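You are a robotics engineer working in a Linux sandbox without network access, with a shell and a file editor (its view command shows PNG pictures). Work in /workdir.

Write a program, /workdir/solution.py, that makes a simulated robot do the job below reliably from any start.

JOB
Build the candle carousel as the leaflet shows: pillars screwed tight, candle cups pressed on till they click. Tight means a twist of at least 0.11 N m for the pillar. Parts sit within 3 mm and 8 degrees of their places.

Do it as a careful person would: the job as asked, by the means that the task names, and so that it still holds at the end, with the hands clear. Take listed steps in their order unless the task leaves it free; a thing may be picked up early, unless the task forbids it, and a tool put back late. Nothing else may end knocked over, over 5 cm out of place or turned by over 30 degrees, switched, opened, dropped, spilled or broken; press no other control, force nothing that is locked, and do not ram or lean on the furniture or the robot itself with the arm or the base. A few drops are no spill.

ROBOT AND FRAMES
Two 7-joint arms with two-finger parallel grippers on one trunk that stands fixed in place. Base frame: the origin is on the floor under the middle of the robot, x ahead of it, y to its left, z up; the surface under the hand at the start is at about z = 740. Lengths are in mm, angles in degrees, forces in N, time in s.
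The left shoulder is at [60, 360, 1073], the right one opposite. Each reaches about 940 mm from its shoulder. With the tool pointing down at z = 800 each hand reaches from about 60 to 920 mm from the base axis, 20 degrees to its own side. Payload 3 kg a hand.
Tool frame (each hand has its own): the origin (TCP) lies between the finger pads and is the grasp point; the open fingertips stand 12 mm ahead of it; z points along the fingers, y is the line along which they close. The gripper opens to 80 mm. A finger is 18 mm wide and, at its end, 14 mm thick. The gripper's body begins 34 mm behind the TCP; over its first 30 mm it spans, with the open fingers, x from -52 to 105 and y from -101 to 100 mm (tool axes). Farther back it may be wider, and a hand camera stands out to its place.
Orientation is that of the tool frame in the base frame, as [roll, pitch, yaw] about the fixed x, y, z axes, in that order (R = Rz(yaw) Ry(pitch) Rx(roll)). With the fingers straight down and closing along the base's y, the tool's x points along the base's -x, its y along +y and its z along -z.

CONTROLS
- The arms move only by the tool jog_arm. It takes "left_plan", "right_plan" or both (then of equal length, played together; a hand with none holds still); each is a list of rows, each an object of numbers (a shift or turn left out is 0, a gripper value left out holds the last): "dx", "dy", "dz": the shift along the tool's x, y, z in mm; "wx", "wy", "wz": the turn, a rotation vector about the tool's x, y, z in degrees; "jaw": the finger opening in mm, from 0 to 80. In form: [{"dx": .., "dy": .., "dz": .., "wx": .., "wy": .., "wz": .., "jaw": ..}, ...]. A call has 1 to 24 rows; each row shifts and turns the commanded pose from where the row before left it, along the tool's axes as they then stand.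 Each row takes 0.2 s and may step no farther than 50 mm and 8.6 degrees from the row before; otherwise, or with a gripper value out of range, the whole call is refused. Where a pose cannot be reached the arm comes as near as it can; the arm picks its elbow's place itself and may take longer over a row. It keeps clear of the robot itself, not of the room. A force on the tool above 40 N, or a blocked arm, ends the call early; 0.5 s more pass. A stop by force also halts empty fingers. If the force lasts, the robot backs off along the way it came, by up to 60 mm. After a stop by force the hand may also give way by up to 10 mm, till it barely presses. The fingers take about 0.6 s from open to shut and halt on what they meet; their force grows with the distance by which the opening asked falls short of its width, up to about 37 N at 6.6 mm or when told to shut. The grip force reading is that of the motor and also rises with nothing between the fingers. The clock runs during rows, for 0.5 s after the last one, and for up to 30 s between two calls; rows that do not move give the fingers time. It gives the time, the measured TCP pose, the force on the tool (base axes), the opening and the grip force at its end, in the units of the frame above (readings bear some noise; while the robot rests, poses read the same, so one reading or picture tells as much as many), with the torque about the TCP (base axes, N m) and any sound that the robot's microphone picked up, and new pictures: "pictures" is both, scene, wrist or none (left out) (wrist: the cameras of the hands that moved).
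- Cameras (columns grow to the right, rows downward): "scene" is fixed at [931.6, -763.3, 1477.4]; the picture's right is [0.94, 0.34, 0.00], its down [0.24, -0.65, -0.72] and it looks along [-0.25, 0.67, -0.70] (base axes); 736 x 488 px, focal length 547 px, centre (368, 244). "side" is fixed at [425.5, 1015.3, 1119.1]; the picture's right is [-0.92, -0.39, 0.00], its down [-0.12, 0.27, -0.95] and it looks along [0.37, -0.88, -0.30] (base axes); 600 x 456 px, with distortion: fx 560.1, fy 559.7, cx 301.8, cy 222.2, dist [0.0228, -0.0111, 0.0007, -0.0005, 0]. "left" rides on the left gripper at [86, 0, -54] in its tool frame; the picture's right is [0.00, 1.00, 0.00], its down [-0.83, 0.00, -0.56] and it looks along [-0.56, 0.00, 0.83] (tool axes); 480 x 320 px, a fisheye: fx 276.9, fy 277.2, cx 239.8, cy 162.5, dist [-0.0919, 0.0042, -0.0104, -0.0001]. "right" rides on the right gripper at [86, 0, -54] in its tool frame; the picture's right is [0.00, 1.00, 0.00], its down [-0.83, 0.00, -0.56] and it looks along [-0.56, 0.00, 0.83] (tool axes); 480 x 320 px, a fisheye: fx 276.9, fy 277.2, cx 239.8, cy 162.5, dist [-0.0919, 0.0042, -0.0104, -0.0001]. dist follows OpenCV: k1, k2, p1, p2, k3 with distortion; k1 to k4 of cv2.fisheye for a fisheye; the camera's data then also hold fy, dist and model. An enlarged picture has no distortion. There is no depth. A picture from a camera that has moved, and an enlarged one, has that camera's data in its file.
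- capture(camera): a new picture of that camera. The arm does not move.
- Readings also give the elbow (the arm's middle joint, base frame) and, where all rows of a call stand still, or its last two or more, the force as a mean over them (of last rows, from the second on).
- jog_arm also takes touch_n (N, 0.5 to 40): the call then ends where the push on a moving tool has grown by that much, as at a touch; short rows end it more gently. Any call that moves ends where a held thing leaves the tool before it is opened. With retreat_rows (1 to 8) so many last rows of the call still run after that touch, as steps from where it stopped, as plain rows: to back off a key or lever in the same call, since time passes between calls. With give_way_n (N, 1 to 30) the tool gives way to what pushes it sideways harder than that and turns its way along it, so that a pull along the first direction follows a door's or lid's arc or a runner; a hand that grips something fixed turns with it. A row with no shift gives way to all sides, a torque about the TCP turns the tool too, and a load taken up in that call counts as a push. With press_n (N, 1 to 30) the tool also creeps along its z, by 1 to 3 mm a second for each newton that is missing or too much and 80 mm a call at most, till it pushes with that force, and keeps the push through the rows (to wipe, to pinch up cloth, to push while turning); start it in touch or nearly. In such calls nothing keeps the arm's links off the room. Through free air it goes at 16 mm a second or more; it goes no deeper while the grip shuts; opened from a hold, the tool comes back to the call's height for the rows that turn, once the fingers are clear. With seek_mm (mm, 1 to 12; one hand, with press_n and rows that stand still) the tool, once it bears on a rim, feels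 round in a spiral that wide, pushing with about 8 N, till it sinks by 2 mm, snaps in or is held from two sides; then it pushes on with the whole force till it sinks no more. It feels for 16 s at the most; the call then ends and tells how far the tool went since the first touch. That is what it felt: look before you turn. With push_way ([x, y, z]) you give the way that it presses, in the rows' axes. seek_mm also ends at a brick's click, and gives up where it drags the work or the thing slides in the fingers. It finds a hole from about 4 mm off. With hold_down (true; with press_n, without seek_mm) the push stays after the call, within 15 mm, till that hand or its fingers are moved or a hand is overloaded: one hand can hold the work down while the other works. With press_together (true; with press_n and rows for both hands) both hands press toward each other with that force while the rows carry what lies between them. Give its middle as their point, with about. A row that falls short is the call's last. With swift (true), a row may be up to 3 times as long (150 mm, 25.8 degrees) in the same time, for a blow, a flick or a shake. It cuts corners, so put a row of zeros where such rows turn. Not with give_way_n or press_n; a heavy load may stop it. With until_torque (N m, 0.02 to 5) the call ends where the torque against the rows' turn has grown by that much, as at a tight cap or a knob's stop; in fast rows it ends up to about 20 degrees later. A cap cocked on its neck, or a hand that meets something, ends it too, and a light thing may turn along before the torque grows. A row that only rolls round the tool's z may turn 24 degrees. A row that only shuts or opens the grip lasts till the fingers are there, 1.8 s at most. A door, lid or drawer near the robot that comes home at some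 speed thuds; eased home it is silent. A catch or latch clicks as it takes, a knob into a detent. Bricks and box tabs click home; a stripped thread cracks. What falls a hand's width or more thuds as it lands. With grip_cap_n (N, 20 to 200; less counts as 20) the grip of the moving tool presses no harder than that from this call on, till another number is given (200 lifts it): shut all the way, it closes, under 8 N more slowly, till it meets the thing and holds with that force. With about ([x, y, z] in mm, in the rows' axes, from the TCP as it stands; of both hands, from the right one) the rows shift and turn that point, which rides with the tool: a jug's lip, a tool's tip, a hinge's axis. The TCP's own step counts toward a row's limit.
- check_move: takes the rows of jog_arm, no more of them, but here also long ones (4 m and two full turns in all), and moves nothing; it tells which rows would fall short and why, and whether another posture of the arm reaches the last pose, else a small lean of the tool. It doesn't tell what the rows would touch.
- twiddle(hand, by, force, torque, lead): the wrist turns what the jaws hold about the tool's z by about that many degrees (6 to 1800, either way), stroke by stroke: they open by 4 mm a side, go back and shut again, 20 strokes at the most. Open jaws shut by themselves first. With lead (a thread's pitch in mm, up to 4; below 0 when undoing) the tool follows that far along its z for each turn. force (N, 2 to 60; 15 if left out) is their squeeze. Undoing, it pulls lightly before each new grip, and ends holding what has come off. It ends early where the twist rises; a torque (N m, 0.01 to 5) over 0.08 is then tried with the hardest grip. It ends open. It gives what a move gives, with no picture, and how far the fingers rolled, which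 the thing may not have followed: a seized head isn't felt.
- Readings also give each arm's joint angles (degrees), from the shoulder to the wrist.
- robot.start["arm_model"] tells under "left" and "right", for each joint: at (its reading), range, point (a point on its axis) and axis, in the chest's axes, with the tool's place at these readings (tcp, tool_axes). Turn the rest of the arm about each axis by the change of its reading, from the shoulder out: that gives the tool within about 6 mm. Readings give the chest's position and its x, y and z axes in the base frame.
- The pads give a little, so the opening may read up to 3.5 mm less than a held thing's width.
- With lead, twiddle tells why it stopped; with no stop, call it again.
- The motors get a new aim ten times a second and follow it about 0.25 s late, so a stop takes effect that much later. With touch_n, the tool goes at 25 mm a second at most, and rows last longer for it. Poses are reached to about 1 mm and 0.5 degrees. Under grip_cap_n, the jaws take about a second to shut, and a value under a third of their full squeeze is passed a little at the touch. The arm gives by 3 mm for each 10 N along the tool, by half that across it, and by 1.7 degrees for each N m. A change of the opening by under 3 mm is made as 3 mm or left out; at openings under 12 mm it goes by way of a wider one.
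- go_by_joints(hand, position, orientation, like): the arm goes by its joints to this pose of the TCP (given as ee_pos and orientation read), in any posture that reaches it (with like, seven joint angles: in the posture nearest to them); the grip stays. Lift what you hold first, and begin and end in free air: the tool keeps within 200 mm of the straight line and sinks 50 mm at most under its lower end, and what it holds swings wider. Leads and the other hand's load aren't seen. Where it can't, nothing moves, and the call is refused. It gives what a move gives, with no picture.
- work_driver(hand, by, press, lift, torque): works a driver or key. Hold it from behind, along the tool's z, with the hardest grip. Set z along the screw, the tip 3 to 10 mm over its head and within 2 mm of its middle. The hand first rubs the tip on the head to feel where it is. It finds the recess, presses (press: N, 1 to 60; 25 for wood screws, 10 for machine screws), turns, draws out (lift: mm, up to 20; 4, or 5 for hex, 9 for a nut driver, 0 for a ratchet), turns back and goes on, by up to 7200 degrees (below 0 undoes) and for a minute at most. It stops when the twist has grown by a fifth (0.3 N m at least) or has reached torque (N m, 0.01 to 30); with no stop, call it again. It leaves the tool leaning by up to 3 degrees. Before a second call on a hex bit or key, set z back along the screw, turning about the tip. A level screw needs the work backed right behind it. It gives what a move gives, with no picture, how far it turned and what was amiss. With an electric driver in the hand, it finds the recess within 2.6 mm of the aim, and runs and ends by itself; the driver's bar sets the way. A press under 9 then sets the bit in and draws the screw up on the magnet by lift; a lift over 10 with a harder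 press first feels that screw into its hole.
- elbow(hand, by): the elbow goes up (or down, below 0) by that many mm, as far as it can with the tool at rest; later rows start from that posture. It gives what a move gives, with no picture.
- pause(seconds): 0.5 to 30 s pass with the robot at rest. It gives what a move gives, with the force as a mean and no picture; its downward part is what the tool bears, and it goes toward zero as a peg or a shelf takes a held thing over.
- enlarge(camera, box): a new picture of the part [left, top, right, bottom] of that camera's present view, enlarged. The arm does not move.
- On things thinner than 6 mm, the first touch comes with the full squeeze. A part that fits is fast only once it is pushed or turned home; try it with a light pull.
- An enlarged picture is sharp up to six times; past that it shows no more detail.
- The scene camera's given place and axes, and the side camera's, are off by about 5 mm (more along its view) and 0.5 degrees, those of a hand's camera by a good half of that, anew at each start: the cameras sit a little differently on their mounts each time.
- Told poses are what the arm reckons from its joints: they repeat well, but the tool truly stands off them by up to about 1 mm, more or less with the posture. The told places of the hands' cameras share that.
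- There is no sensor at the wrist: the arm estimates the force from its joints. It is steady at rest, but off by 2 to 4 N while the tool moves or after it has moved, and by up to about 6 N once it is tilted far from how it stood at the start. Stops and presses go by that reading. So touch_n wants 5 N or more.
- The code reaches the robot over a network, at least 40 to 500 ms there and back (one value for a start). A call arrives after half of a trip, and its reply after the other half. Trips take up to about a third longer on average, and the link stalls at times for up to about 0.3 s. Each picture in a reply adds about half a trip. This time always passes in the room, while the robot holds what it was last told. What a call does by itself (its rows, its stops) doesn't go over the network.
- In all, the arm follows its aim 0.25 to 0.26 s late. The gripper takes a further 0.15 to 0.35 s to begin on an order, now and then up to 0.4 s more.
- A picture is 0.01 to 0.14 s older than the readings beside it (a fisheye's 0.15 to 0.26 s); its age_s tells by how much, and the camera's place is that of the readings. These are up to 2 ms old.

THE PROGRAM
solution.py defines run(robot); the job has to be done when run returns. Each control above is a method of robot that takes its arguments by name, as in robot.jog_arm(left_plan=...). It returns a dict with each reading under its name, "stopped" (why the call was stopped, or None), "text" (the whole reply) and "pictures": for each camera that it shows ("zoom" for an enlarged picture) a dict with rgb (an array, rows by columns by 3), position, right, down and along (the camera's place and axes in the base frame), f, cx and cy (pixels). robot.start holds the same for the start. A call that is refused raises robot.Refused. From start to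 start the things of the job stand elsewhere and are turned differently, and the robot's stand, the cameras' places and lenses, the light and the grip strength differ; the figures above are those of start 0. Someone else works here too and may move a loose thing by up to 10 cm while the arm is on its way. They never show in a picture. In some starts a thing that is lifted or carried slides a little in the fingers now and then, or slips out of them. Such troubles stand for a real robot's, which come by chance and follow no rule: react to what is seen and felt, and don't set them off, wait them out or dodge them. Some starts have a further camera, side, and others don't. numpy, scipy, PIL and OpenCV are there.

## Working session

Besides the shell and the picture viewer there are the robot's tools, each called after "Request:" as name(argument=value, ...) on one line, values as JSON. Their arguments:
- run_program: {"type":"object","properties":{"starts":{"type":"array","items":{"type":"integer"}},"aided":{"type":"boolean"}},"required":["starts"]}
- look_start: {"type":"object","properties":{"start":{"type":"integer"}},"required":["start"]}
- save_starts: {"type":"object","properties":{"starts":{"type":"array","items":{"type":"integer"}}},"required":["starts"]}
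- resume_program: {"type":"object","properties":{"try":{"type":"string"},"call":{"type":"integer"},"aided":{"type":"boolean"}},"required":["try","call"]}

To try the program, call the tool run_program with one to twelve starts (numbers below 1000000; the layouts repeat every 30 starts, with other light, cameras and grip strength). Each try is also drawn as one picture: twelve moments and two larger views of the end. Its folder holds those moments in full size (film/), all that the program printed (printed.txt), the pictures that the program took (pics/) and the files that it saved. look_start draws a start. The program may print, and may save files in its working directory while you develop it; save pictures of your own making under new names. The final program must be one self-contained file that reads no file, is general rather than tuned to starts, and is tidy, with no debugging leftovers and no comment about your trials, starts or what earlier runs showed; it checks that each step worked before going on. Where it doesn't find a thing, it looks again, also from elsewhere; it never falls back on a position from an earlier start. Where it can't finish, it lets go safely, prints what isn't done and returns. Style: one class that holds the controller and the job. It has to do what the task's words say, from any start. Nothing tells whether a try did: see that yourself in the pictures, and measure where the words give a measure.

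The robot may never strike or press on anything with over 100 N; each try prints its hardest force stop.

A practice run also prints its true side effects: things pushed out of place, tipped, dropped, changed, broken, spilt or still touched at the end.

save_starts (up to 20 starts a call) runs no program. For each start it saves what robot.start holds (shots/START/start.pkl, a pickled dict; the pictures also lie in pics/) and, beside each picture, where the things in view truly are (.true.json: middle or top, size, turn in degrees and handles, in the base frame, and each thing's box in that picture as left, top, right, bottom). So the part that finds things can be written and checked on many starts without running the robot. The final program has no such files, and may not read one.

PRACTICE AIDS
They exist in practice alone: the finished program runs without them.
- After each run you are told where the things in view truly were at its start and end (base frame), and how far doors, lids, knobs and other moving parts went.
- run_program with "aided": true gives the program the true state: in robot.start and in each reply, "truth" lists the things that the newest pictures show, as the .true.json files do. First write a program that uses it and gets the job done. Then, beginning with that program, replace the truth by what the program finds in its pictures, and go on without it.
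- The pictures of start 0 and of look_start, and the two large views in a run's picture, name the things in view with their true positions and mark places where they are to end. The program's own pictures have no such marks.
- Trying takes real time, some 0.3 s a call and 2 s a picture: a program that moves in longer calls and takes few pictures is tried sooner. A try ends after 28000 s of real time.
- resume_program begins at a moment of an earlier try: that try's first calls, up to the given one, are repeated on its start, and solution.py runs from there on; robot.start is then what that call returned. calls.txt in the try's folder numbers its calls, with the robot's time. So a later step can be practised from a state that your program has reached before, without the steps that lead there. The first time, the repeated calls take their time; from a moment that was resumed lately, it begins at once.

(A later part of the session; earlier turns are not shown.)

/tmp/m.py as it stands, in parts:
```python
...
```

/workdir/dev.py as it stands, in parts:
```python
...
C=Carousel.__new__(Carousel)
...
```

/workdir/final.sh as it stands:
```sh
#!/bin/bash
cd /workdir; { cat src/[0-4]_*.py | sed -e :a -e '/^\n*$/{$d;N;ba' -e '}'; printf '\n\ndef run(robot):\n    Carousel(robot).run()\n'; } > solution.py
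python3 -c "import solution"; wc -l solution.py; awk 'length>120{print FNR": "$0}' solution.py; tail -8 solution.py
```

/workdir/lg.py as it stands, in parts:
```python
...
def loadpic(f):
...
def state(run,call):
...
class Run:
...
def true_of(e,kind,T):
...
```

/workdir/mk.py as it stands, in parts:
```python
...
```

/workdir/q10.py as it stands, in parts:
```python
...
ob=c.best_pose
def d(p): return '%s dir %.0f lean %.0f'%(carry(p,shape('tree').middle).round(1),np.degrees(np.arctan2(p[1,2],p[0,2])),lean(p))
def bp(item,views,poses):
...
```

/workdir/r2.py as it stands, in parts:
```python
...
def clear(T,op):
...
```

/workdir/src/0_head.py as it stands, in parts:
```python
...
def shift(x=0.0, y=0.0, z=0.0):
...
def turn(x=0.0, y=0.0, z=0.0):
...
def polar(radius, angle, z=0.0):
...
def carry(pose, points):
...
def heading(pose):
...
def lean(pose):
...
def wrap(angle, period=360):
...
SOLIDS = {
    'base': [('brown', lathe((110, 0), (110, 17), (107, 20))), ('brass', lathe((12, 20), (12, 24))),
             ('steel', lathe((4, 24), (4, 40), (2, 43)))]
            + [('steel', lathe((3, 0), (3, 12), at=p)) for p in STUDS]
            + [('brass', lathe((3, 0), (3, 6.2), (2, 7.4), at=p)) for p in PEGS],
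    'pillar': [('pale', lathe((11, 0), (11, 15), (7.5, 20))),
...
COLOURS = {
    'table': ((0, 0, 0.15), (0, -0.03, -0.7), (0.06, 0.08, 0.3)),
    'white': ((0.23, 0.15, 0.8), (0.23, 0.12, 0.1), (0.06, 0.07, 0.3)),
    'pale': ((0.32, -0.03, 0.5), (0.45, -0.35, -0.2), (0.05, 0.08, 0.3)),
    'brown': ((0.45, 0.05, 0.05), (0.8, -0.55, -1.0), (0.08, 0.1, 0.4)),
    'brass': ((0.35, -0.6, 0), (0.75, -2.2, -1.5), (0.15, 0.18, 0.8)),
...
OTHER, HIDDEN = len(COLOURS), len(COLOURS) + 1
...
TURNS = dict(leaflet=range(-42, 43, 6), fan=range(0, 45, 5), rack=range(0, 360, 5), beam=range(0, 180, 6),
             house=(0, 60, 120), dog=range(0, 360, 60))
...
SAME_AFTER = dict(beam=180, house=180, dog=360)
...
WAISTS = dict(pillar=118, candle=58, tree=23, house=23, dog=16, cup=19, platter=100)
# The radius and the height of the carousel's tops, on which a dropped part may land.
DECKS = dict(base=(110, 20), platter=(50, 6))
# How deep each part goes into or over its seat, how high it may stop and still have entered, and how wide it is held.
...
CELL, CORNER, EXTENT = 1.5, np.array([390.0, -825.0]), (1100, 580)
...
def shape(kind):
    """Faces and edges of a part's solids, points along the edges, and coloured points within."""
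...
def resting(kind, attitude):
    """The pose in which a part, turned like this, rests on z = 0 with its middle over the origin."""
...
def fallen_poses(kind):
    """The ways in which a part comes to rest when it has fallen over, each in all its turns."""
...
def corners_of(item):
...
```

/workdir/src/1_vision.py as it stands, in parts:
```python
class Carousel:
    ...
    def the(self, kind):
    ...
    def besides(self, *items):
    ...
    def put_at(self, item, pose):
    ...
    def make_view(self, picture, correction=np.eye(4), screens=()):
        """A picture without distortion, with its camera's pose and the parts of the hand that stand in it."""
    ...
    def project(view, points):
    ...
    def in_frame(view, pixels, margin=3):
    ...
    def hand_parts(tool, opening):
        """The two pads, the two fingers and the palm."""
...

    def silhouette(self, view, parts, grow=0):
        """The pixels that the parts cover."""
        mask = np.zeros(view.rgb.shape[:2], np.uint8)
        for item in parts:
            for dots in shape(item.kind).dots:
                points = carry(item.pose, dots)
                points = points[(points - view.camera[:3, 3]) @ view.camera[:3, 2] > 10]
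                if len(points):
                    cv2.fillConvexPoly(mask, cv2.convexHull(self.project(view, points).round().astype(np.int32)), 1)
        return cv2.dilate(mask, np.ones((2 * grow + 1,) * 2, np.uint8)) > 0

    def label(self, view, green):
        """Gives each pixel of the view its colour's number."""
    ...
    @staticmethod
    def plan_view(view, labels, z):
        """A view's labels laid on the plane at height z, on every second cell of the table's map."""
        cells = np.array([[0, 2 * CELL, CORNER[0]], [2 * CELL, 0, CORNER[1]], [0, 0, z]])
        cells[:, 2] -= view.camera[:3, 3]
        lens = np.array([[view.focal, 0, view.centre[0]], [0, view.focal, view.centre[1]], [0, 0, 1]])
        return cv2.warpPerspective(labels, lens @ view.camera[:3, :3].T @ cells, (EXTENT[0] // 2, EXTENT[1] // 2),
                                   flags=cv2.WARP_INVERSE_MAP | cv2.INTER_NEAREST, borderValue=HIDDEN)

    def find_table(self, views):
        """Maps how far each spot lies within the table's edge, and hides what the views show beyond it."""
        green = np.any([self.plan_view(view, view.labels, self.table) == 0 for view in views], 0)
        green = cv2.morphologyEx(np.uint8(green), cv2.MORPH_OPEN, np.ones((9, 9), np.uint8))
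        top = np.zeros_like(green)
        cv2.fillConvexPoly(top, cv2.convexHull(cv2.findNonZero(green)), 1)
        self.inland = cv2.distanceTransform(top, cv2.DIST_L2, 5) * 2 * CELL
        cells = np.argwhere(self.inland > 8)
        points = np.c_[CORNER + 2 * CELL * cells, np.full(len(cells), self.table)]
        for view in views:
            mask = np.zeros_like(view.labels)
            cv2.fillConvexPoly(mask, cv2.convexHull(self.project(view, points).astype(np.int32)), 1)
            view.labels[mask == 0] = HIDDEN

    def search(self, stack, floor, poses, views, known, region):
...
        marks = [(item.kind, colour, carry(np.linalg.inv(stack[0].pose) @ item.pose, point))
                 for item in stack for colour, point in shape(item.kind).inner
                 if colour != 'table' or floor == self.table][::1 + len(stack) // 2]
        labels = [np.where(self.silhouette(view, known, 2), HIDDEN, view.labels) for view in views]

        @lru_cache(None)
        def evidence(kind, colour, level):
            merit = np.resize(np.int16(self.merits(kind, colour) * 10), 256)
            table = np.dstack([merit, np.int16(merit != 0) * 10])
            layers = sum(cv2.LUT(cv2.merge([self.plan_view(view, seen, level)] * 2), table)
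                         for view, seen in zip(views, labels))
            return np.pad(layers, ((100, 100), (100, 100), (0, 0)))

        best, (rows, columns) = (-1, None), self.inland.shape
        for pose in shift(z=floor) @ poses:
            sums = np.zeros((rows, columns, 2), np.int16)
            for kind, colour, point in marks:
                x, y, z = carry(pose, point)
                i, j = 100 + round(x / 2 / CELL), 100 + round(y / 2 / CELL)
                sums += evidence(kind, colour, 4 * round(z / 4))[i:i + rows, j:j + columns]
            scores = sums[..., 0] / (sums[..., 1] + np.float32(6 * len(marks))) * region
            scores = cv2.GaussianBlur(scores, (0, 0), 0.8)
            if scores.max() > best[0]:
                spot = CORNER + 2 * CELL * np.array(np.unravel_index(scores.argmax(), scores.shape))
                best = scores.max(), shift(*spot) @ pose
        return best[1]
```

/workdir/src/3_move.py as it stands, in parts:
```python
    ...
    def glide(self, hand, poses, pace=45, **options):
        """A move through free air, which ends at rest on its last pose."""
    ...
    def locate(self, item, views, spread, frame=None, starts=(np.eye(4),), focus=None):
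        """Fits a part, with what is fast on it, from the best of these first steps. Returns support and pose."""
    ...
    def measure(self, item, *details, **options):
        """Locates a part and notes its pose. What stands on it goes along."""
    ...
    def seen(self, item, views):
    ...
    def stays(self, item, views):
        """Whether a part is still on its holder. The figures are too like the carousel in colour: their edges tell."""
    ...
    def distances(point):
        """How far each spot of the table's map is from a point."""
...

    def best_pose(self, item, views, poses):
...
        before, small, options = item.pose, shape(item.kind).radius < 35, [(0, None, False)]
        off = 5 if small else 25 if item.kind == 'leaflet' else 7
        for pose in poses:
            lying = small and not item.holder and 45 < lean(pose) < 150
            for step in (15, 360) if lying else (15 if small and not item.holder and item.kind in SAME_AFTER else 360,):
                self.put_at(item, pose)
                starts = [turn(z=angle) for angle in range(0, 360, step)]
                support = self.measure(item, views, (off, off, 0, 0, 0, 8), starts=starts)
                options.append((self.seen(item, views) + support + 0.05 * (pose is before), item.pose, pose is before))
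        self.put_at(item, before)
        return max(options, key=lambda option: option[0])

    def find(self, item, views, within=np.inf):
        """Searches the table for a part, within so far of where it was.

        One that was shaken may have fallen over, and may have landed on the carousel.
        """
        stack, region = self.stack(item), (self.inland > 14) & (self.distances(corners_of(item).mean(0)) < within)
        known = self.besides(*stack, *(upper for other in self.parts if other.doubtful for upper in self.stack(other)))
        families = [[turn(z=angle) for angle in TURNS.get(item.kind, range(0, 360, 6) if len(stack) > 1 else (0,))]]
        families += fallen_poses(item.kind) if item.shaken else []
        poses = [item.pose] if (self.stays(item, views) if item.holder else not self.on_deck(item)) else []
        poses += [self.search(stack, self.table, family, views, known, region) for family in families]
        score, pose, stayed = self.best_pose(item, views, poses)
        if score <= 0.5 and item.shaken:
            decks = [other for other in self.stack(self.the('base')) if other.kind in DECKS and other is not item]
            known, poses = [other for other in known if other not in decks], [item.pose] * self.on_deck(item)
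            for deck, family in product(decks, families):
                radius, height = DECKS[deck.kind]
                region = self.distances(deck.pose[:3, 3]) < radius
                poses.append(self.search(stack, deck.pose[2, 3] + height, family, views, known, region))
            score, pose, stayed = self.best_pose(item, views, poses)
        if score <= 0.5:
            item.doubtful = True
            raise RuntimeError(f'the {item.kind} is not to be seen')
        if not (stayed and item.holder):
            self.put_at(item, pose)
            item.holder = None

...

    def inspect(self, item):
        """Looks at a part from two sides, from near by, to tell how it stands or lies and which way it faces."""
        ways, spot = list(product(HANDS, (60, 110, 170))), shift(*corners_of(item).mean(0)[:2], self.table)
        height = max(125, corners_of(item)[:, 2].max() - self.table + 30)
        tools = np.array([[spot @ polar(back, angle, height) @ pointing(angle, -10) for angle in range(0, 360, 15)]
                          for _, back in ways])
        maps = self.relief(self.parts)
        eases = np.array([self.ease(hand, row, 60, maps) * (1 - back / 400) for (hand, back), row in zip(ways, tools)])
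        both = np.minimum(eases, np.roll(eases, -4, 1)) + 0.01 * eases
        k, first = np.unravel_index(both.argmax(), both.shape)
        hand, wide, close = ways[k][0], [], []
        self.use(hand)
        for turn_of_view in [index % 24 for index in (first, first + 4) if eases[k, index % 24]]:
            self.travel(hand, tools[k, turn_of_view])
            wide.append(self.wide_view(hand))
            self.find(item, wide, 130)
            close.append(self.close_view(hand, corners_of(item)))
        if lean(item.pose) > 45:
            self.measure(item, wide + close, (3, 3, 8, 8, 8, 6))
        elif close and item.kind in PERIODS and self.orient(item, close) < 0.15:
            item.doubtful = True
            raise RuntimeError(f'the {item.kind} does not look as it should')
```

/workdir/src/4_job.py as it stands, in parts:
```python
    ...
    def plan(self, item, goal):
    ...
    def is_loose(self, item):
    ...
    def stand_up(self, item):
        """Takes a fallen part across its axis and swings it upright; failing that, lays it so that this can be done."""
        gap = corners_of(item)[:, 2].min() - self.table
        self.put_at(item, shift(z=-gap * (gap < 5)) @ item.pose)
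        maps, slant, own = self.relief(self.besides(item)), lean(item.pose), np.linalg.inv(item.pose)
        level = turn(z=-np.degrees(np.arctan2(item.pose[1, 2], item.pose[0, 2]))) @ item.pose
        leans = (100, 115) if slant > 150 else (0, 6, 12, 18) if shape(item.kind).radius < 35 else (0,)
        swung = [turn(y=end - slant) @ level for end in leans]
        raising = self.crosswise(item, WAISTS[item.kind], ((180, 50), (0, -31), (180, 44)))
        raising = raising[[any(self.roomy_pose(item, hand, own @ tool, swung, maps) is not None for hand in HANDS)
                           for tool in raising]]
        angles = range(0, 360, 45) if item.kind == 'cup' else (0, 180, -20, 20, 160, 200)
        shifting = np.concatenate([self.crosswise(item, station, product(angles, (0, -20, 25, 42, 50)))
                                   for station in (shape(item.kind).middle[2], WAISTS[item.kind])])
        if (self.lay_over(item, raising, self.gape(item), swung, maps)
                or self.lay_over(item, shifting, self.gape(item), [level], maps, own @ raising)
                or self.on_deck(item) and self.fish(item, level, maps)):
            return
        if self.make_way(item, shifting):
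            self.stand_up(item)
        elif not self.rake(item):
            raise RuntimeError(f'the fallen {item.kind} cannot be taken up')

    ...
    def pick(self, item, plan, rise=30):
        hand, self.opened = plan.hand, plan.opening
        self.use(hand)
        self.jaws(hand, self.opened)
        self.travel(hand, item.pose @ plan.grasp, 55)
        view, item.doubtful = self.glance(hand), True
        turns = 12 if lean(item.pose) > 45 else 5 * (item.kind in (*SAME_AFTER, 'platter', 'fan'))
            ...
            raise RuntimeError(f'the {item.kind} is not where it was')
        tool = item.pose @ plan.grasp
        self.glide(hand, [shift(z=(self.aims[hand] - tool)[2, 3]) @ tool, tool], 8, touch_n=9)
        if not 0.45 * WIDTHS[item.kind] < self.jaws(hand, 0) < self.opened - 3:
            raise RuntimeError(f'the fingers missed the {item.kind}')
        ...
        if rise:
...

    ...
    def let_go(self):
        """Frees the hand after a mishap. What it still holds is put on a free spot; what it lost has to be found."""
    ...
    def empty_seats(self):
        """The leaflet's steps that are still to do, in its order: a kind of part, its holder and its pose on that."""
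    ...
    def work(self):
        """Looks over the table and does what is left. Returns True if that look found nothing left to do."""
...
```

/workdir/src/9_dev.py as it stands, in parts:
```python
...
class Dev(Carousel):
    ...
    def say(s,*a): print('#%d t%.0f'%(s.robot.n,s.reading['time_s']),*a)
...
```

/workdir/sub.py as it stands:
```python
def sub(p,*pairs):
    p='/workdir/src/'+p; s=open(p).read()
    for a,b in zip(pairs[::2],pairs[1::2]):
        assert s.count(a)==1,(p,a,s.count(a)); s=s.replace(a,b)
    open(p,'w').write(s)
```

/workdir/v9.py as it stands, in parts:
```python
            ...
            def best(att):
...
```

```bash
cd /workdir; python3 - <<'E'
from sub import sub
s=open('src/3_move.py').read()
a=s.index('    def best_pose('); b=s.index('    def inspect(')
s=s[:a]+'''    def best_pose(self, item, views, poses):
        """Measures a part from each of these poses; returns the best score and pose, and whether it stayed put."""
        before, small, options = item.pose, shape(item.kind).radius < 35, [(0, None, False)]
        off = 5 if small else 25 if item.kind == 'leaflet' else 7
        for pose in poses:
            steps = (15, 360) if 45 < lean(pose) < 150 else (15,) if item.kind in SAME_AFTER else (360,)
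            for step in steps if small and not item.holder else (360,):
                self.put_at(item, pose)
                starts = [turn(z=angle) for angle in range(0, 360, step)]
                support = self.measure(item, views, (off, off, 0, 0, 0, 8), starts=starts)
                options.append((self.seen(item, views) + support + 0.05 * (pose is before), item.pose, pose is before))
        self.put_at(item, before)
        return max(options, key=lambda option: option[0])

    def find(self, item, views, within=np.inf):
        """Searches the table for a part, within so far of where it was.

        One that was shaken may have fallen over, and may have landed on the carousel. A find there counts the less,
        the more the part's colours are those of what it lies on.
        """
        stack, near = self.stack(item), self.distances(corners_of(item).mean(0)) < within
        known = self.besides(*stack, *(upper for other in self.parts if other.doubtful for upper in self.stack(other)))
        families = [[turn(z=angle) for angle in TURNS.get(item.kind, range(0, 360, 6) if len(stack) > 1 else (0,))]]
        families += fallen_poses(item.kind) if item.shaken else []
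        poses = [item.pose] if (self.stays(item, views) if item.holder else not self.on_deck(item)) else []
        poses += self.search(stack, self.table, families, views, known, near & (self.inland > 14))
        options = [self.best_pose(item, views, poses)]
        decks = [other for other in self.stack(self.the('base')) if other.kind in DECKS and other is not item]
        for deck in decks if item.shaken else ():
            (radius, height, colour), others = DECKS[deck.kind], [other for other in known if other not in decks]
            region = near & (self.distances(deck.pose[:3, 3]) < radius)
            poses = self.search(stack, deck.pose[2, 3] + height, families, views, others, region)
            score, pose, _ = self.best_pose(item, views, poses)
            alike = np.mean([own == colour for own, _ in shape(item.kind).inner])
            options.append((score - 0.05 - 0.6 * alike, pose, False))
        score, pose, stayed = max(options, key=lambda option: option[0])
        if score <= 0.5:
            item.doubtful = True
            raise RuntimeError(f'the {item.kind} is not to be seen')
        if not (stayed and item.holder):
            self.put_at(item, pose)
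            item.holder = None

    def on_deck(self, item):
        """Whether a part is thought to lie loose on the carousel."""
        return not item.holder and corners_of(item)[:, 2].min() > self.table + 13

    def settle(self, item, views):
        """Finds whether a large part that fell has come to rest aslant, with one side on something else."""
        flat, form = item.pose, shape(item.kind)
        least, options = self.locate(item, views, (3, 3, 0, 0, 0, 3))[0] + 0.07, []
        for angle, slant in product(range(0, 360, 45), (7, 15)):
            attitude = turn(*polar(slant, angle)[:3, 3]) @ turn(z=heading(flat))
            self.put_at(item, shift(*carry(flat, form.middle)[:2], self.table) @ resting(item.kind, attitude))
            self.measure(item, views, (20, 20, 5, 5, 5, 5))
            options.append((self.measure(item, views, (3, 3, 3, 3, 3, 5)), item.pose))
        support, pose = max(options, key=lambda option: option[0])
        self.put_at(item, pose if support > least and lean(pose) > 3 else flat)

'''+s[b:]
open('src/3_move.py','w').write(s)
sub('3_move.py','''        if lean(item.pose) > 45:
            self.measure(item, wide + close, (3, 3, 8, 8, 8, 6))
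        elif close''','''        if close and item.shaken and shape(item.kind).radius > 35 and lean(item.pose) < 45:
            self.settle(item, wide + close)
        if lean(item.pose) > 3:
            self.measure(item, wide + close, (3, 3, 8, 8, 8, 6))
        elif close''')
sub('0_head.py','''# The radius and the height of the carousel's tops, on which a dropped part may land.
DECKS = dict(base=(110, 20), platter=(50, 6))''','''# The radius, height and colour of the carousel's tops, on which a dropped part may land.
DECKS = dict(base=(110, 20, 'brown'), platter=(50, 6, 'white'))''')
s=open('src/1_vision.py').read()
a=s.index('        best, (rows, columns) = (-1, None)')
s=s[:a]+'''        def slid(pose):
            rows, columns = self.inland.shape
            sums = np.zeros((rows, columns, 2), np.int16)
            for kind, colour, point in marks:
                x, y, z = carry(pose, point)
                i, j = 100 + round(x / 2 / CELL), 100 + round(y / 2 / CELL)
                sums += evidence(kind, colour, 4 * round(z / 4))[i:i + rows, j:j + columns]
            scores = cv2.GaussianBlur(sums[..., 0] / (sums[..., 1] + np.float32(6 * len(marks))) * region, (0, 0), 0.8)
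            spot = CORNER + 2 * CELL * np.array(np.unravel_index(scores.argmax(), scores.shape))
            return scores.max(), shift(*spot) @ pose

        bests = [max(map(slid, shift(z=floor) @ family), key=lambda best: best[0]) for family in families if region.any()]
        return [pose for score, pose in bests if score > 0.05]
'''
open('src/1_vision.py','w').write(s)
sub('1_vision.py','''def search(self, stack, floor, poses, views, known, region):
        """Slides a stack in each of these poses over a region of a floor; returns where its colours fit best."""''','''def search(self, stack, floor, families, views, known, region):
        """Slides a stack over a region of a floor; returns, of each family of poses, the one whose colours fit best."""''',
'''        bests = [max(map(slid, shift(z=floor) @ family), key=lambda best: best[0]) for family in families if region.any()]
''','''        bests = [max(map(slid, shift(z=floor) @ poses), key=lambda best: best[0]) for poses in families if region.any()]
''')
E
./final.sh | head -4; cat dev.py | head -12; cat > q11.py <<'E'
import sys,time,re
from lg import *
def case(run,kind,inject):
    R=Run(run); first=min(k for k in R.S if k>inject and any(len(e['views'])==4 and k<e['views'][0]['call']<k+8 for e in R.L))
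    c=state(run,first); es=[e for e in R.L if len(e['views'])==4 and e['views'][0]['call']>first]; e0=es[0]
    views=[c.label(C.make_view(loadpic(R.file[t['call']]),t['corr'],C.hand_parts(t['tool'],t['opening'])),c.greens[t['hand']]) for t in e0['views']]
    c.find_table(views); item=[p for p in c.parts if p.kind==kind and p.doubtful][0]; item.shaken=True
    ob=c.best_pose; out=[]
    def bp(*a):
        r=ob(*a); out.append('%.2f'%r[0]); return r
    c.best_pose=bp
    def rep(w,e):
        t=true_of(e,kind,item.pose); print(run,kind,w,out,carry(item.pose,shape(kind).middle).round(1),'lean %.0f'%lean(item.pose),'true',t and (t['centre'],t['tilt']),'%.0fs'%(time.time()-t0),flush=True); out.clear()
    t0=time.time()
    try: c.find(item,views)
    except RuntimeError as x: print(run,x,out); return
    rep('survey',e0)
    nxt=min(k for k in R.S if k>first); tags={t['call']:t for e in R.L for t in e['views'] if e0['views'][-1]['call']+1<t['call']<=nxt}
    near=[c.label(C.make_view(loadpic(R.file[t['call']]),t['corr'],C.hand_parts(t['tool'],t['opening'])),c.greens[t['hand']]) for t in tags.values()]
    wide=[v for v,t in zip(near,tags.values()) if not t['zoom']]
    if near and c.in_frame(wide[0],c.project(wide[0],carry(item.pose,shape(kind).middle))) and np.linalg.norm((wide[0].camera-item.pose)[:3,3])<400:
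        for k in range(len(wide)):
            try: c.find(item,wide[:k+1],130); rep('near',e0)
            except RuntimeError as x: print(run,x,out)
    else: near=views
    if shape(kind).radius>35 and lean(item.pose)<45: c.settle(item,near); rep('settled',e0)
    if lean(item.pose)>3: print(c.measure(item,near,(3,3,8,8,8,6))); rep('final',e0)
    item.doubtful=item.shaken=False
    c.pick=lambda item,plan,*a: print(run,'pick',plan.hand,plan.opening,heading(item.pose@plan.grasp).round(),np.degrees(np.arcsin((item.pose@plan.grasp)[2,0])).round(),(item.pose@plan.grasp)[:3,3].round())
    c.set_down=lambda *a: None; c.slide=lambda i,g,r: print(run,'slide',wrap(heading(g)-heading(i.pose))) or True
    c.rake=lambda i: print(run,'rake'); 
    try:
        if lean(item.pose)>45: c.stand_up(item)
        else: print(run,'plan',c.plan(item,[h.pose@s for k,h,s in c.empty_seats() if k==kind][0]).score)
    except RuntimeError as x: print(run,x)
    print(run,'%.0fs'%(time.time()-t0))
    pickle.dump(dict(c.__dict__,best_pose=0,pick=0,set_down=0,slide=0,rake=0),open(f'/tmp/{run}_{kind}.pkl','wb'))
case(sys.argv[1],sys.argv[2],int(sys.argv[3]))
E
nproc; for a in "1 tree 189" "2 house 220" "4 dog 191" "7 house 266" "7 cup 186" "16 platter 127" "19 pillar 51" "13 tree 164" "13 dog 319"; do set -- $a; echo 042_start$1 $2 $3; done | OMP_NUM_THREADS=1 OPENBLAS_NUM_THREADS=1 xargs -P 9 -L1 sh -c 'python3 q11.py $0 $1 $2 > /tmp/q11_$0_$1.txt 2>&1'; tail -n 12 /tmp/q11_*.txt | cut -c1-200
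```

```text
1690 solution.py
                self.park(hand)
        undone = [f'place a {kind}' for kind, _, _ in self.empty_seats()]
        undone += ['tighten a pillar'] * len(self.slack_pillars())
import pickle,glob,numpy as np,cv2,time
exec(''.join(open(f).read() for f in sorted(glob.glob('/workdir/src/[0-8]_*.py'))))
part=new_part
from rect import tile,save
C=Carousel.__new__(Carousel)
KS=(30,31,32,34,37,42,44,49,51,54,55,56)
def load(k): return pickle.load(open(f'/workdir/runs/012_start{k}/data.pkl','rb'))
def T44(pR):
    T=np.eye(4);T[:3,3]=pR[0];T[:3,:3]=pR[1];return T
def draw(view,parts,screens=(),sc=1,gamma=.7,crop=False):
    im=(255*(view.rgb/255.)**gamma).astype(np.uint8); im=cv2.resize(im,None,fx=sc,fy=sc,interpolation=cv2.INTER_CUBIC)
    P,n=C.outline(view,parts,screens); uv=(C.project(view,P)+.5)*sc-.5
2
==> /tmp/q11_042_start13_dog.txt <==
Traceback (most recent call last):
  File "/workdir/q11.py", line 38, in <module>
    case(sys.argv[1],sys.argv[2],int(sys.argv[3]))
    ~~~~^^^^^^^^^^^^^^^^^^^^^^^^^^^^^^^^^^^^^^^^^^
  File "/workdir/q11.py", line 7, in case
    c.find_table(views); item=[p for p in c.parts if p.kind==kind and p.doubtful][0]; item.shaken=True
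                              ~~~~~~~~~~~~~~~~~~~~~~~~~~~~~~~~~~~~~~~~~~~~~~~~~~~^^^
IndexError: list index out of range

==> /tmp/q11_042_start13_tree.txt <==
Traceback (most recent call last):
  File "/workdir/q11.py", line 38, in <module>
    case(sys.argv[1],sys.argv[2],int(sys.argv[3]))
    ~~~~^^^^^^^^^^^^^^^^^^^^^^^^^^^^^^^^^^^^^^^^^^
  File "/workdir/q11.py", line 7, in case
    c.find_table(views); item=[p for p in c.parts if p.kind==kind and p.doubtful][0]; item.shaken=True
                              ~~~~~~~~~~~~~~~~~~~~~~~~~~~~~~~~~~~~~~~~~~~~~~~~~~~^^^
IndexError: list index out of range

==> /tmp/q11_042_start16_platter.txt <==
042_start16 platter survey ['0.93', '0.25'] [683.9 125.3 825. ] lean 0 true ([687.0, 144.0, 834.0], 13) 12s
042_start16 platter near ['0.89', '0.48'] [689.4 131.7 825. ] lean 0 true ([687.0, 144.0, 834.0], 13) 21s
042_start16 platter near ['0.97', '0.28'] [688.7 131.8 825. ] lean 0 true ([687.0, 144.0, 834.0], 13) 29s
042_start16 platter settled [] [688.1 143.5 835. ] lean 13 true ([687.0, 144.0, 834.0], 13) 47s
0.47599669117992094
042_start16 platter final [] [688.1 143.5 835.1] lean 13 true ([687.0, 144.0, 834.0], 13) 48s
042_start16 plan 19.39481056956346
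042_start16 48s

==> /tmp/q11_042_start19_pillar.txt <==
Traceback (most recent call last):
  File "/workdir/q11.py", line 38, in <module>
    case(sys.argv[1],sys.argv[2],int(sys.argv[3]))
    ~~~~^^^^^^^^^^^^^^^^^^^^^^^^^^^^^^^^^^^^^^^^^^
  File "/workdir/q11.py", line 7, in case
    c.find_table(views); item=[p for p in c.parts if p.kind==kind and p.doubtful][0]; item.shaken=True
                              ~~~~~~~~~~~~~~~~~~~~~~~~~~~~~~~~~~~~~~~~~~~~~~~~~~~^^^
IndexError: list index out of range

==> /tmp/q11_042_start1_tree.txt <==
Traceback (most recent call last):
  File "/workdir/q11.py", line 38, in <module>
    case(sys.argv[1],sys.argv[2],int(sys.argv[3]))
    ~~~~^^^^^^^^^^^^^^^^^^^^^^^^^^^^^^^^^^^^^^^^^^
  File "/workdir/q11.py", line 7, in case
    c.find_table(views); item=[p for p in c.parts if p.kind==kind and p.doubtful][0]; item.shaken=True
                              ~~~~~~~~~~~~~~~~~~~~~~~~~~~~~~~~~~~~~~~~~~~~~~~~~~~^^^
IndexError: list index out of range

==> /tmp/q11_042_start2_house.txt <==
Traceback (most recent call last):
  File "/workdir/q11.py", line 38, in <module>
    case(sys.argv[1],sys.argv[2],int(sys.argv[3]))
    ~~~~^^^^^^^^^^^^^^^^^^^^^^^^^^^^^^^^^^^^^^^^^^
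  File "/workdir/q11.py", line 7, in case
    c.find_table(views); item=[p for p in c.parts if p.kind==kind and p.doubtful][0]; item.shaken=True
                              ~~~~~~~~~~~~~~~~~~~~~~~~~~~~~~~~~~~~~~~~~~~~~~~~~~~^^^
IndexError: list index out of range

==> /tmp/q11_042_start4_dog.txt <==
Traceback (most recent call last):
  File "/workdir/q11.py", line 38, in <module>
    case(sys.argv[1],sys.argv[2],int(sys.argv[3]))
    ~~~~^^^^^^^^^^^^^^^^^^^^^^^^^^^^^^^^^^^^^^^^^^
  File "/workdir/q11.py", line 7, in case
    c.find_table(views); item=[p for p in c.parts if p.kind==kind and p.doubtful][0]; item.shaken=True
                              ~~~~~~~~~~~~~~~~~~~~~~~~~~~~~~~~~~~~~~~~~~~~~~~~~~~^^^
IndexError: list index out of range

==> /tmp/q11_042_start7_cup.txt <==
Traceback (most recent call last):
  File "/workdir/q11.py", line 38, in <module>
    case(sys.argv[1],sys.argv[2],int(sys.argv[3]))
    ~~~~^^^^^^^^^^^^^^^^^^^^^^^^^^^^^^^^^^^^^^^^^^
  File "/workdir/q11.py", line 7, in case
    c.find_table(views); item=[p for p in c.parts if p.kind==kind and p.doubtful][0]; item.shaken=True
                              ~~~~~~~~~~~~~~~~~~~~~~~~~~~~~~~~~~~~~~~~~~~~~~~~~~~^^^
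IndexError: list index out of range

==> /tmp/q11_042_start7_house.txt <==
Traceback (most recent call last):
  File "/workdir/q11.py", line 38, in <module>
    case(sys.argv[1],sys.argv[2],int(sys.argv[3]))
    ~~~~^^^^^^^^^^^^^^^^^^^^^^^^^^^^^^^^^^^^^^^^^^
  File "/workdir/q11.py", line 7, in case
    c.find_table(views); item=[p for p in c.parts if p.kind==kind and p.doubtful][0]; item.shaken=True
                              ~~~~~~~~~~~~~~~~~~~~~~~~~~~~~~~~~~~~~~~~~~~~~~~~~~~^^^
IndexError: list index out of range
```

```bash
cd /workdir; python3 - <<'E'
s=open('q11.py').read()
a=s.index("    R=Run(run)"); b=s.index("    views=[")
s=s[:a]+"    R=Run(run); e0=[e for e in R.L if len(e['views'])==4 and e['views'][0]['call']>inject and not any(t['zoom'] for t in e['views'])][0]; first=max(k for k in R.S if k<e0['views'][0]['call']); c=state(run,first)\n"+s[b:]
open('q11.py','w').write(s)
E
cat > q11.sh <<'E'
rm -f /tmp/q11_*; for a in "$@"; do echo 042_start$a; done | OMP_NUM_THREADS=1 OPENBLAS_NUM_THREADS=1 xargs -P 2 -L1 sh -c 'python3 q11.py $0 $1 $2 > /tmp/q11_$0_$1.txt 2>&1'; tail -q -n 12 /tmp/q11_*.txt | cut -c9-200; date
E
bash q11.sh "1 tree 189" "2 house 220" "4 dog 191" "7 house 266" "7 cup 186" "19 pillar 51" "13 tree 164" "13 dog 319"
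```

```text
t13 dog survey ['1.06', '0.85', '0.75'] [577.5 287.  750.4] lean 106 true ([578.0, 288.0, 750.0], 108) 62s
t13 dog near ['1.09', '0.00', '0.00'] [577.9 287.7 750.4] lean 106 true ([578.0, 288.0, 750.0], 108) 78s
t13 dog near ['1.18', '0.00', '0.00'] [577.2 287.5 750.4] lean 106 true ([578.0, 288.0, 750.0], 108) 102s
t13 dog near ['1.24', '0.00', '0.00'] [577.6 287.  750.4] lean 106 true ([578.0, 288.0, 750.0], 108) 135s
15310948783
t13 dog final [] [576.5 287.9 750.3] lean 110 true ([578.0, 288.0, 750.0], 108) 136s
t13 pick left 38 -8.0 -0.0 [576. 288. 754.]
t13 144s
t13 tree survey ['0.91', '0.25', '0.21'] [ 669.7 -219.6  750.8] lean 95 true ([670.0, -219.0, 750.0], 97) 18s
t13 tree near ['1.20', '0.00', '0.00'] [ 670.  -219.2  750.8] lean 95 true ([670.0, -219.0, 750.0], 97) 26s
t13 tree near ['1.27', '0.00', '0.00'] [ 670.  -219.3  750.8] lean 95 true ([670.0, -219.0, 750.0], 97) 34s
t13 tree near ['1.29', '0.00', '0.00'] [ 670.1 -219.7  750.8] lean 95 true ([670.0, -219.0, 750.0], 97) 46s
8999427321
t13 tree final [] [ 671.  -219.8  750.2] lean 96 true ([670.0, -219.0, 750.0], 97) 47s
t13 pick left 40 2.0 25.0 [ 674. -220.  757.]
t13 48s
t19 pillar survey ['1.04', '1.18'] [716.1  14.6 831.5] lean 0 true ([716.0, 15.0, 831.0], 0) 6s
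t19 pillar near ['0.87', '1.25'] [716.2  15.3 831.5] lean 0 true ([716.0, 15.0, 831.0], 0) 14s
t19 pillar near ['0.87', '1.36'] [716.1  15.  831.5] lean 0 true ([716.0, 15.0, 831.0], 0) 20s
t19 pillar settled [] [716.1  15.  831.5] lean 0 true ([716.0, 15.0, 831.0], 0) 26s
t19 plan 19.39550815773954
t19 27s
t1 tree survey ['0.00', '1.03', '0.20'] [ 732.3 -137.3  770.8] lean 95 true ([731.0, -138.0, 770.0], 97) 16s
t1 tree near ['0.00', '1.13', '0.33'] [ 732.7 -137.7  770.8] lean 95 true ([731.0, -138.0, 770.0], 97) 26s
t1 tree near ['0.00', '1.15', '0.26'] [ 732.9 -137.8  770.8] lean 95 true ([731.0, -138.0, 770.0], 97) 36s
2789830159
t1 tree final [] [ 732.6 -137.7  770. ] lean 98 true ([731.0, -138.0, 770.0], 97) 37s
t1 pick right 64 -63.0 -20.0 [ 730. -139.  778.]
t1 40s
t2 house survey ['0.95', '0.94', '0.82'] [1017.3 -136.3  752.3] lean 87 true ([714.0, -14.0, 774.0], 82) 88s
t2 house near ['0.93', '0.00', '0.00'] [1020.5 -143.3  752.3] lean 87 true ([714.0, -14.0, 774.0], 82) 95s
9068987985
t2 house final [] [1020.3 -144.9  746.9] lean 92 true ([714.0, -14.0, 774.0], 82) 95s
t2 rake
t2 the fallen house cannot be taken up
t2 96s
t4 dog survey ['0.86', '0.87', '0.48'] [695.3  28.  750.4] lean 106 true ([696.0, 37.0, 768.0], 118) 97s
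t4 dog near ['0.71', '0.79', '0.53'] [692.5  28.6 750.4] lean 106 true ([696.0, 37.0, 768.0], 118) 130s
t4 dog near ['0.68', '0.88', '0.64'] [692.2  27.7 750.4] lean 106 true ([696.0, 37.0, 768.0], 118) 185s
03820229444
t4 dog final [] [693.9  29.1 760. ] lean 115 true ([696.0, 37.0, 768.0], 118) 185s
t4 rake
t4 the fallen dog cannot be taken up
t4 195s
t7 cup survey ['0.06', '1.07', '0.00'] [688.6  59.7 774. ] lean 0 true ([687.0, 58.0, 774.0], 0) 25s
t7 cup near ['0.00', '1.24', '0.00'] [686.8  59.1 774. ] lean 0 true ([687.0, 58.0, 774.0], 0) 35s
t7 cup near ['0.00', '1.14', '0.00'] [686.7  58.6 774. ] lean 0 true ([687.0, 58.0, 774.0], 0) 49s
t7 plan 17.68074381473931
t7 50s
t7 house survey ['0.69', '0.86', '0.68'] [645.3 -21.7 781.5] lean 0 true ([739.0, -56.0, 771.0], 91) 86s
t7 plan 0.0
t7 86s
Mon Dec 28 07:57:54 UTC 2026
```

```bash
cd /workdir; python3 - <<'E'
from sub import sub
sub('1_vision.py','''    def silhouette(self, view, parts, grow=0):
        """The pixels that the parts cover."""
        mask = np.zeros(view.rgb.shape[:2], np.uint8)
        for item in parts:
            for dots in shape(item.kind).dots:
                points = carry(item.pose, dots)
                points = points[(points - view.camera[:3, 3]) @ view.camera[:3, 2] > 10]
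                if len(points):
''','''    def silhouette(self, view, parts, grow=0, colour=None):
        """The pixels that the parts cover, or only their solids of one colour."""
        mask = np.zeros(view.rgb.shape[:2], np.uint8)
        for item in parts:
            for (own, _), dots in zip(SOLIDS[item.kind], shape(item.kind).dots):
                points = carry(item.pose, dots)
                points = points[(points - view.camera[:3, 3]) @ view.camera[:3, 2] > 10]
                if len(points) and colour in (None, own):
''',
'''    def search(self, stack, floor, families, views, known, region):''','''    def without(self, view, known, decks):
        """The view with the known parts hidden. Of those on which something may lie, only their own colours are."""
        covered = self.silhouette(view, [item for item in known if item not in decks], 2)
        for number, colour in enumerate(COLOURS):
            covered |= self.silhouette(view, decks, 3, colour) & (view.labels == number)
        return SimpleNamespace(**{**vars(view), 'labels': np.where(covered, HIDDEN, view.labels)})

    def search(self, stack, floor, families, views, region):''',
'''        labels = [np.where(self.silhouette(view, known, 2), HIDDEN, view.labels) for view in views]
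''','',
'''            layers = sum(cv2.LUT(cv2.merge([self.plan_view(view, seen, level)] * 2), table)
                         for view, seen in zip(views, labels))
''','''            layers = sum(cv2.LUT(cv2.merge([self.plan_view(view, level)] * 2), table) for view in views)
''',
'def plan_view(view, labels, z):','def plan_view(view, z):',
'''        return cv2.warpPerspective(labels, lens @ view.camera[:3, :3].T @ cells, (EXTENT[0] // 2, EXTENT[1] // 2),''','''        return cv2.warpPerspective(view.labels, lens @ view.camera[:3, :3].T @ cells, (EXTENT[0] // 2, EXTENT[1] // 2),''',
'self.plan_view(view, view.labels, self.table)','self.plan_view(view, self.table)')
s=open('src/3_move.py').read()
a=s.index('    def best_pose('); b=s.index('    def on_deck(')
s=s[:a]+'''    def rate(self, item, views, pose):
        """Measures a part from this pose on; returns how well its colours and edges fit, and the pose that it finds."""
        before, small, options = item.pose, shape(item.kind).radius < 35, []
        off = 5 if small else 25 if item.kind == 'leaflet' else 7
        steps = (15, 360) if 45 < lean(pose) < 150 else (15,) if item.kind in SAME_AFTER else (360,)
        for step in steps if small and not item.holder else (360,):
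            self.put_at(item, pose)
            starts = [turn(z=angle) for angle in range(0, 360, step)]
            support = self.measure(item, views, (off, off, 0, 0, 0, 8), starts=starts)
            options.append((self.seen(item, views) + support, item.pose))
        self.put_at(item, before)
        return max(options, key=lambda option: option[0])

    def find(self, item, views, within=np.inf):
        """Searches for a part, within so far of where it was. A shaken one may have fallen over or onto the carousel."""
        stack, near = self.stack(item), self.distances(corners_of(item).mean(0)) < within
        known = self.besides(*stack, *(upper for other in self.parts if other.doubtful for upper in self.stack(other)))
        decks = [other for other in self.stack(self.the('base')) if item.shaken and other in known and other.kind in DECKS]
        rest = [self.without(view, known, decks) for view in views]
        families = [[turn(z=angle) for angle in TURNS.get(item.kind, range(0, 360, 6) if len(stack) > 1 else (0,))]]
        families += fallen_poses(item.kind) if item.shaken else []
        poses, region = [], near & (self.inland > 14)
        for deck in decks:
            radius, height = DECKS[deck.kind]
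            top = self.distances(deck.pose[:3, 3]) < radius
            poses += self.search(stack, deck.pose[2, 3] + height, families, rest, near & top)
            region &= ~top
        poses += self.search(stack, self.table, families, rest, region)
        options = [(*self.rate(item, rest if item.shaken else views, pose), None) for pose in poses]
        if not item.holder or self.stays(item, views):
            score, pose = self.rate(item, views, item.pose)
            options.append((score + 0.05, item.pose if item.holder else pose, item.holder))
        score, pose, holder = max(options, key=lambda option: option[0], default=(0, None, None))
        if score <= 0.5:
            item.doubtful = True
            raise RuntimeError(f'the {item.kind} is not to be seen')
        self.put_at(item, pose)
        item.holder = holder

'''+s[s.index('    def settle('):]
open('src/3_move.py','w').write(s)
sub('4_job.py','or self.on_deck(item) and self.fish','or gap > 13 and self.fish')
sub('0_head.py','''# The radius, height and colour of the carousel's tops, on which a dropped part may land.
DECKS = dict(base=(110, 20, 'brown'), platter=(50, 6, 'white'))''','''# The radius and the height of the carousel's tops, on which a dropped part may land.
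DECKS = dict(base=(110, 20), platter=(50, 6))''')
s=open('q11.py').read()
s=s.replace("ob=c.best_pose","ob=c.rate").replace("c.best_pose=bp","c.rate=bp").replace("best_pose=0","rate=0").replace("out.append('%.2f'%r[0])","out.append('%.2f@%d'%(r[0],carry(r[1],shape(kind).corners)[:,2].min()))").replace("kind,w,out,","kind,w,' '.join(sorted(out)[::-1][:5]),")
open('q11.py','w').write(s)
E
grep -n "plan_view" src/*.py | cut -c1-120; ./final.sh | head -4; bash q11.sh "2 house 220" "4 dog 191" "7 house 266" "13 dog 319" "1 tree 189" "19 pillar 51"
```

```text
src/1_vision.py:275:    def plan_view(view, z):
src/1_vision.py:285:        green = np.any([self.plan_view(view, self.table) == 0 for view in views], 0)
src/1_vision.py:314:            layers = sum(cv2.LUT(cv2.merge([self.plan_view(view, level)] * 2), table) for view in vi
1687 solution.py
916:         """Searches for a part, within so far of where it was. A shaken one may have fallen over or onto the carousel."""
919:         decks = [other for other in self.stack(self.the('base')) if item.shaken and other in known and other.kind in DECKS]
                self.park(hand)
t13 dog survey 1.06@739 0.90@740 0.79@740 0.71@740 0.69@740 [577.5 287.  750.4] lean 106 true ([578.0, 288.0, 750.0], 108) 117s
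t13 dog near 1.04@740 1.04@739 0.82@740 0.82@740 0.73@740 [577.9 287.7 750.4] lean 106 true ([578.0, 288.0, 750.0], 108) 143s
t13 dog near 1.16@740 1.13@739 0.87@740 0.85@740 0.84@740 [577.2 287.5 750.4] lean 106 true ([578.0, 288.0, 750.0], 108) 171s
t13 dog near 1.19@739 1.19@739 0.89@740 0.82@740 0.82@739 [577.6 287.  750.4] lean 106 true ([578.0, 288.0, 750.0], 108) 218s
15310948788
t13 dog final  [576.5 287.9 750.3] lean 110 true ([578.0, 288.0, 750.0], 108) 219s
t13 pick left 38 -8.0 0.0 [576. 288. 754.]
t13 230s
t19 pillar survey 1.19@760 0.88@759 0.40@748 -0.21@739 [716.1  14.6 831.5] lean 0 true ([716.0, 15.0, 831.0], 0) 13s
t19 pillar near 1.25@760 1.22@760 0.88@760 0.64@740 0.06@740 [716.2  15.3 831.5] lean 0 true ([716.0, 15.0, 831.0], 0) 24s
t19 pillar near 1.36@760 1.36@760 0.91@759 0.09@739 0.03@740 [716.1  15.  831.5] lean 0 true ([716.0, 15.0, 831.0], 0) 34s
t19 pillar settled  [716.1  15.  831.5] lean 0 true ([716.0, 15.0, 831.0], 0) 43s
t19 plan 19.394864031185026
t19 44s
t1 tree survey 1.07@760 0.55@769 0.55@760 0.48@770 -0.88@739 [ 732.3 -137.5  770.8] lean 95 true ([731.0, -138.0, 770.0], 97) 23s
t1 tree near 1.14@760 1.13@760 0.61@759 0.42@770 [ 732.7 -137.7  770.8] lean 95 true ([731.0, -138.0, 770.0], 97) 39s
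t1 tree near 1.16@760 1.15@760 0.55@759 0.22@770 0.18@770 [ 732.8 -137.7  770.8] lean 95 true ([731.0, -138.0, 770.0], 97) 58s
2581355288
t1 tree final  [ 732.6 -137.7  770.1] lean 98 true ([731.0, -138.0, 770.0], 97) 58s
t1 pick right 64 -63.0 -20.0 [ 730. -139.  778.]
t1 62s
t2 house survey 1.08@760 1.07@759 1.02@759 0.97@759 0.63@760 [713.1 -10.2 771. ] lean 91 true ([714.0, -14.0, 774.0], 82) 79s
9416082118
t2 house final  [713.5 -11.  771. ] lean 89 true ([714.0, -14.0, 774.0], 82) 81s
t2 pick right 72 -38.0 -20.0 [712. -13. 778.]
t2 85s
t4 dog survey 0.79@759 0.73@740 0.72@760 0.59@760 0.54@760 [707.8   2.9 770.4] lean 106 true ([696.0, 37.0, 768.0], 118) 92s
t4 dog near 0.79@760 0.50@760 0.47@760 0.45@760 0.42@759 [706.3   5.8 770.4] lean 106 true ([696.0, 37.0, 768.0], 118) 122s
t4 dog near 0.85@760 0.77@760 0.62@760 0.54@760 0.44@760 [703.5   2.7 770.4] lean 106 true ([696.0, 37.0, 768.0], 118) 168s
98178649073
t4 dog final  [702.8   3.9 765.2] lean 117 true ([696.0, 37.0, 768.0], 118) 168s
t4 rake
t4 the fallen dog cannot be taken up
t4 179s
t7 house survey 1.05@760 1.01@759 0.92@759 0.92@759 0.69@740 [739.7 -53.  771. ] lean 91 true ([739.0, -56.0, 771.0], 91) 100s
31409385639
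t7 house final  [739.7 -52.6 770.5] lean 91 true ([739.0, -56.0, 771.0], 91) 100s
t7 pick right 48 -36.0 -20.0 [738. -54. 778.]
t7 103s
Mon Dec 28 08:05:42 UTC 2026
```

```bash
cd /workdir; python3 - <<'E'
from sub import sub
sub('3_move.py','''"""Searches for a part, within so far of where it was. A shaken one may have fallen over or onto the carousel."""''','''"""Searches for a part within so far of where it was. A shaken one may lie on its side, or on the carousel."""''',
'''        decks = [other for other in self.stack(self.the('base')) if item.shaken and other in known and other.kind in DECKS]
''','''        decks = [other for other in known if item.shaken and other.kind in DECKS and not self.is_loose(other)]
''',
'''        if close and item.shaken and shape(item.kind).radius > 35 and lean(item.pose) < 45:''','''        if close and item.kind == 'platter' and lean(item.pose) < 45:''',
'''"""Finds whether a large part that fell has come to rest aslant, with one side on something else."""''','''"""Finds whether a part that fell has come to rest aslant, with one side on something else."""''')
sub('4_job.py','''        tool = item.pose @ plan.grasp
        self.glide(hand, [shift(z=(self.aims[hand] - tool)[2, 3]) @ tool, tool], 8, touch_n=9)
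''','''        tool, up = item.pose @ plan.grasp, (item.pose if lean(item.pose) < 45 else np.eye(4))[:3, 2]
        self.glide(hand, [shift(*up * (self.aims[hand] - tool)[2, 3]) @ tool, tool], 8, touch_n=9)
''')
E
./final.sh | head -3; cat > q12.py <<'E'
import sys,time
from lg import *
import final_v4 as old
for run in sys.argv[1:]:
    R=Run(run); e0=[e for e in R.L if len(e['views'])==4][0]; res=[]
    for cls in (old.Carousel,Carousel):
        c=cls.__new__(cls); c.__dict__.update(state(run,0).__dict__); c.greens=R.last['greens']
        views=[c.label(C.make_view(loadpic(R.file[t['call']]),t['corr'],C.hand_parts(t['tool'],t['opening'])),c.greens[t['hand']]) for t in e0['views']]
        c.find_table(views)
        for p in c.parts: p.doubtful=not p.holder
        t0=time.time()
        for p in c.parts:
            if not p.holder: c.find(p,views); p.doubtful=False
        res.append(np.array([p.pose for p in c.parts])); t=time.time()-t0
    print(run,'max diff',abs(res[0]-res[1]).max().round(3),'%.0fs'%t,flush=True)
E
(OMP_NUM_THREADS=1 python3 q12.py 042_start1 042_start4 042_start9 & OMP_NUM_THREADS=1 python3 q12.py 042_start2 042_start7 042_start16; wait)
cat > m_res.py <<'E'
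WANT=['KIND']
_seats=Dev.empty_seats
Dev.empty_seats=lambda s:[e for e in _seats(s) if e[0] in('pillar','platter',*WANT)]
MISHAPS=2
def main(c):
    for _ in range(5):
        try:
            c.work(); c.say('TRUE',[(t['name'][-9:],t['centre'],t['tilt']) for t in c.robot.truth if t['tilt']>5])
        except RuntimeError as e: c.let_go()
        if not c.empty_seats(): break
E
for s in 1 2 7 16; do grep -A3 '===== mishap' runs/042_start$s/printed.txt | grep '===== work' | head -2; done; sed 's/KIND/platter/' m_res.py > /tmp/m.py; python3 mk.py /tmp/m.py 042_start16 130
```

```text
1687 solution.py
                self.park(hand)
        undone = [f'place a {kind}' for kind, _, _ in self.empty_seats()]
042_start1 max diff 0.0 30s
042_start2 max diff 0.0 32s
042_start4 max diff 0.0 29s
042_start7 max diff 0.0 37s
042_start9 max diff 0.0 26s
042_start16 max diff 0.0 24s
#196 t492 ===== work cpu 108
#217 t591 ===== work cpu 163
#227 t567 ===== work cpu 130
#247 t666 ===== work cpu 187
#193 t539 ===== work cpu 98
#273 t824 ===== work cpu 222
#130 t368 ===== work cpu 61
#161 t478 ===== work cpu 98
```

Request:
resume_program(try="042_start16", call=130, aided=true)

```text
start 16: the program ran to its end; ended at 531 s after 44 calls; force stops 0; side effects: none; picture: runs/043_start16/film.png
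truly, at the start (base frame, mm): carousel base middle [772.0, 0.0, 761.0], turned -97.0 degrees; carousel platter middle [670.0, 204.0, 825.0], turned 0.0 degrees; dog figure middle [677.0, -345.0, 763.0], turned -93.0 degrees; doghouse figure middle [636.0, -155.0, 762.0], turned -103.0 degrees; fir tree figure middle [857.0, -486.0, 766.0], turned -5.0 degrees; crossbeam middle [696.0, 375.0, 746.0], turned 78.0 degrees; fan wheel middle [862.0, 344.0, 765.0], turned -56.0 degrees; red candle middle [812.0, -176.0, 786.0], turned -109.0 degrees; red candle middle [798.0, -216.0, 786.0], turned -109.0 degrees; red candle middle [784.0, -255.0, 786.0], turned -109.0 degrees; red candle middle [771.0, -295.0, 786.0], turned -109.0 degrees; pillar middle [755.0, -340.0, 819.0], turned -19.0 degrees; pillar middle [738.0, -387.0, 819.0], turned -19.0 degrees; candle cup middle [584.0, -116.0, 754.0], turned -78.0 degrees; candle cup middle [600.0, -219.0, 754.0], turned -12.0 degrees; candle cup middle [699.0, -512.0, 754.0], turned -24.0 degrees
truly, at the end (base frame, mm): carousel base middle [668.0, -23.0, 761.0], turned 176.0 degrees; carousel platter middle [668.0, -23.0, 849.0], turned -36.0 degrees; dog figure middle [677.0, -345.0, 763.0], turned -93.0 degrees; doghouse figure middle [636.0, -155.0, 762.0], turned -103.0 degrees; fir tree figure middle [857.0, -486.0, 766.0], turned -5.0 degrees; crossbeam middle [696.0, 375.0, 746.0], turned 78.0 degrees; fan wheel middle [862.0, 344.0, 765.0], turned -56.0 degrees; red candle middle [812.0, -176.0, 786.0], turned -109.0 degrees; red candle middle [798.0, -216.0, 786.0], turned -109.0 degrees; red candle middle [784.0, -255.0, 786.0], turned -109.0 degrees; red candle middle [771.0, -295.0, 786.0], turned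 -109.0 degrees; pillar middle [738.0, -28.0, 832.0], turned -4.0 degrees; pillar middle [598.0, -17.0, 832.0], turned -4.0 degrees; candle cup middle [584.0, -116.0, 754.0], turned -78.0 degrees; candle cup middle [600.0, -219.0, 754.0], turned -12.0 degrees; candle cup middle [699.0, -512.0, 754.0], turned -24.0 degrees
```

```bash
cd /workdir; ./sm.sh 043_start16; sed 's/KIND/house/' m_res.py > /tmp/m.py; python3 mk.py /tmp/m.py 042_start2 227
```

```text
043_start16  work@130 plat@152 [pla l-9] t1.0 end@174
```

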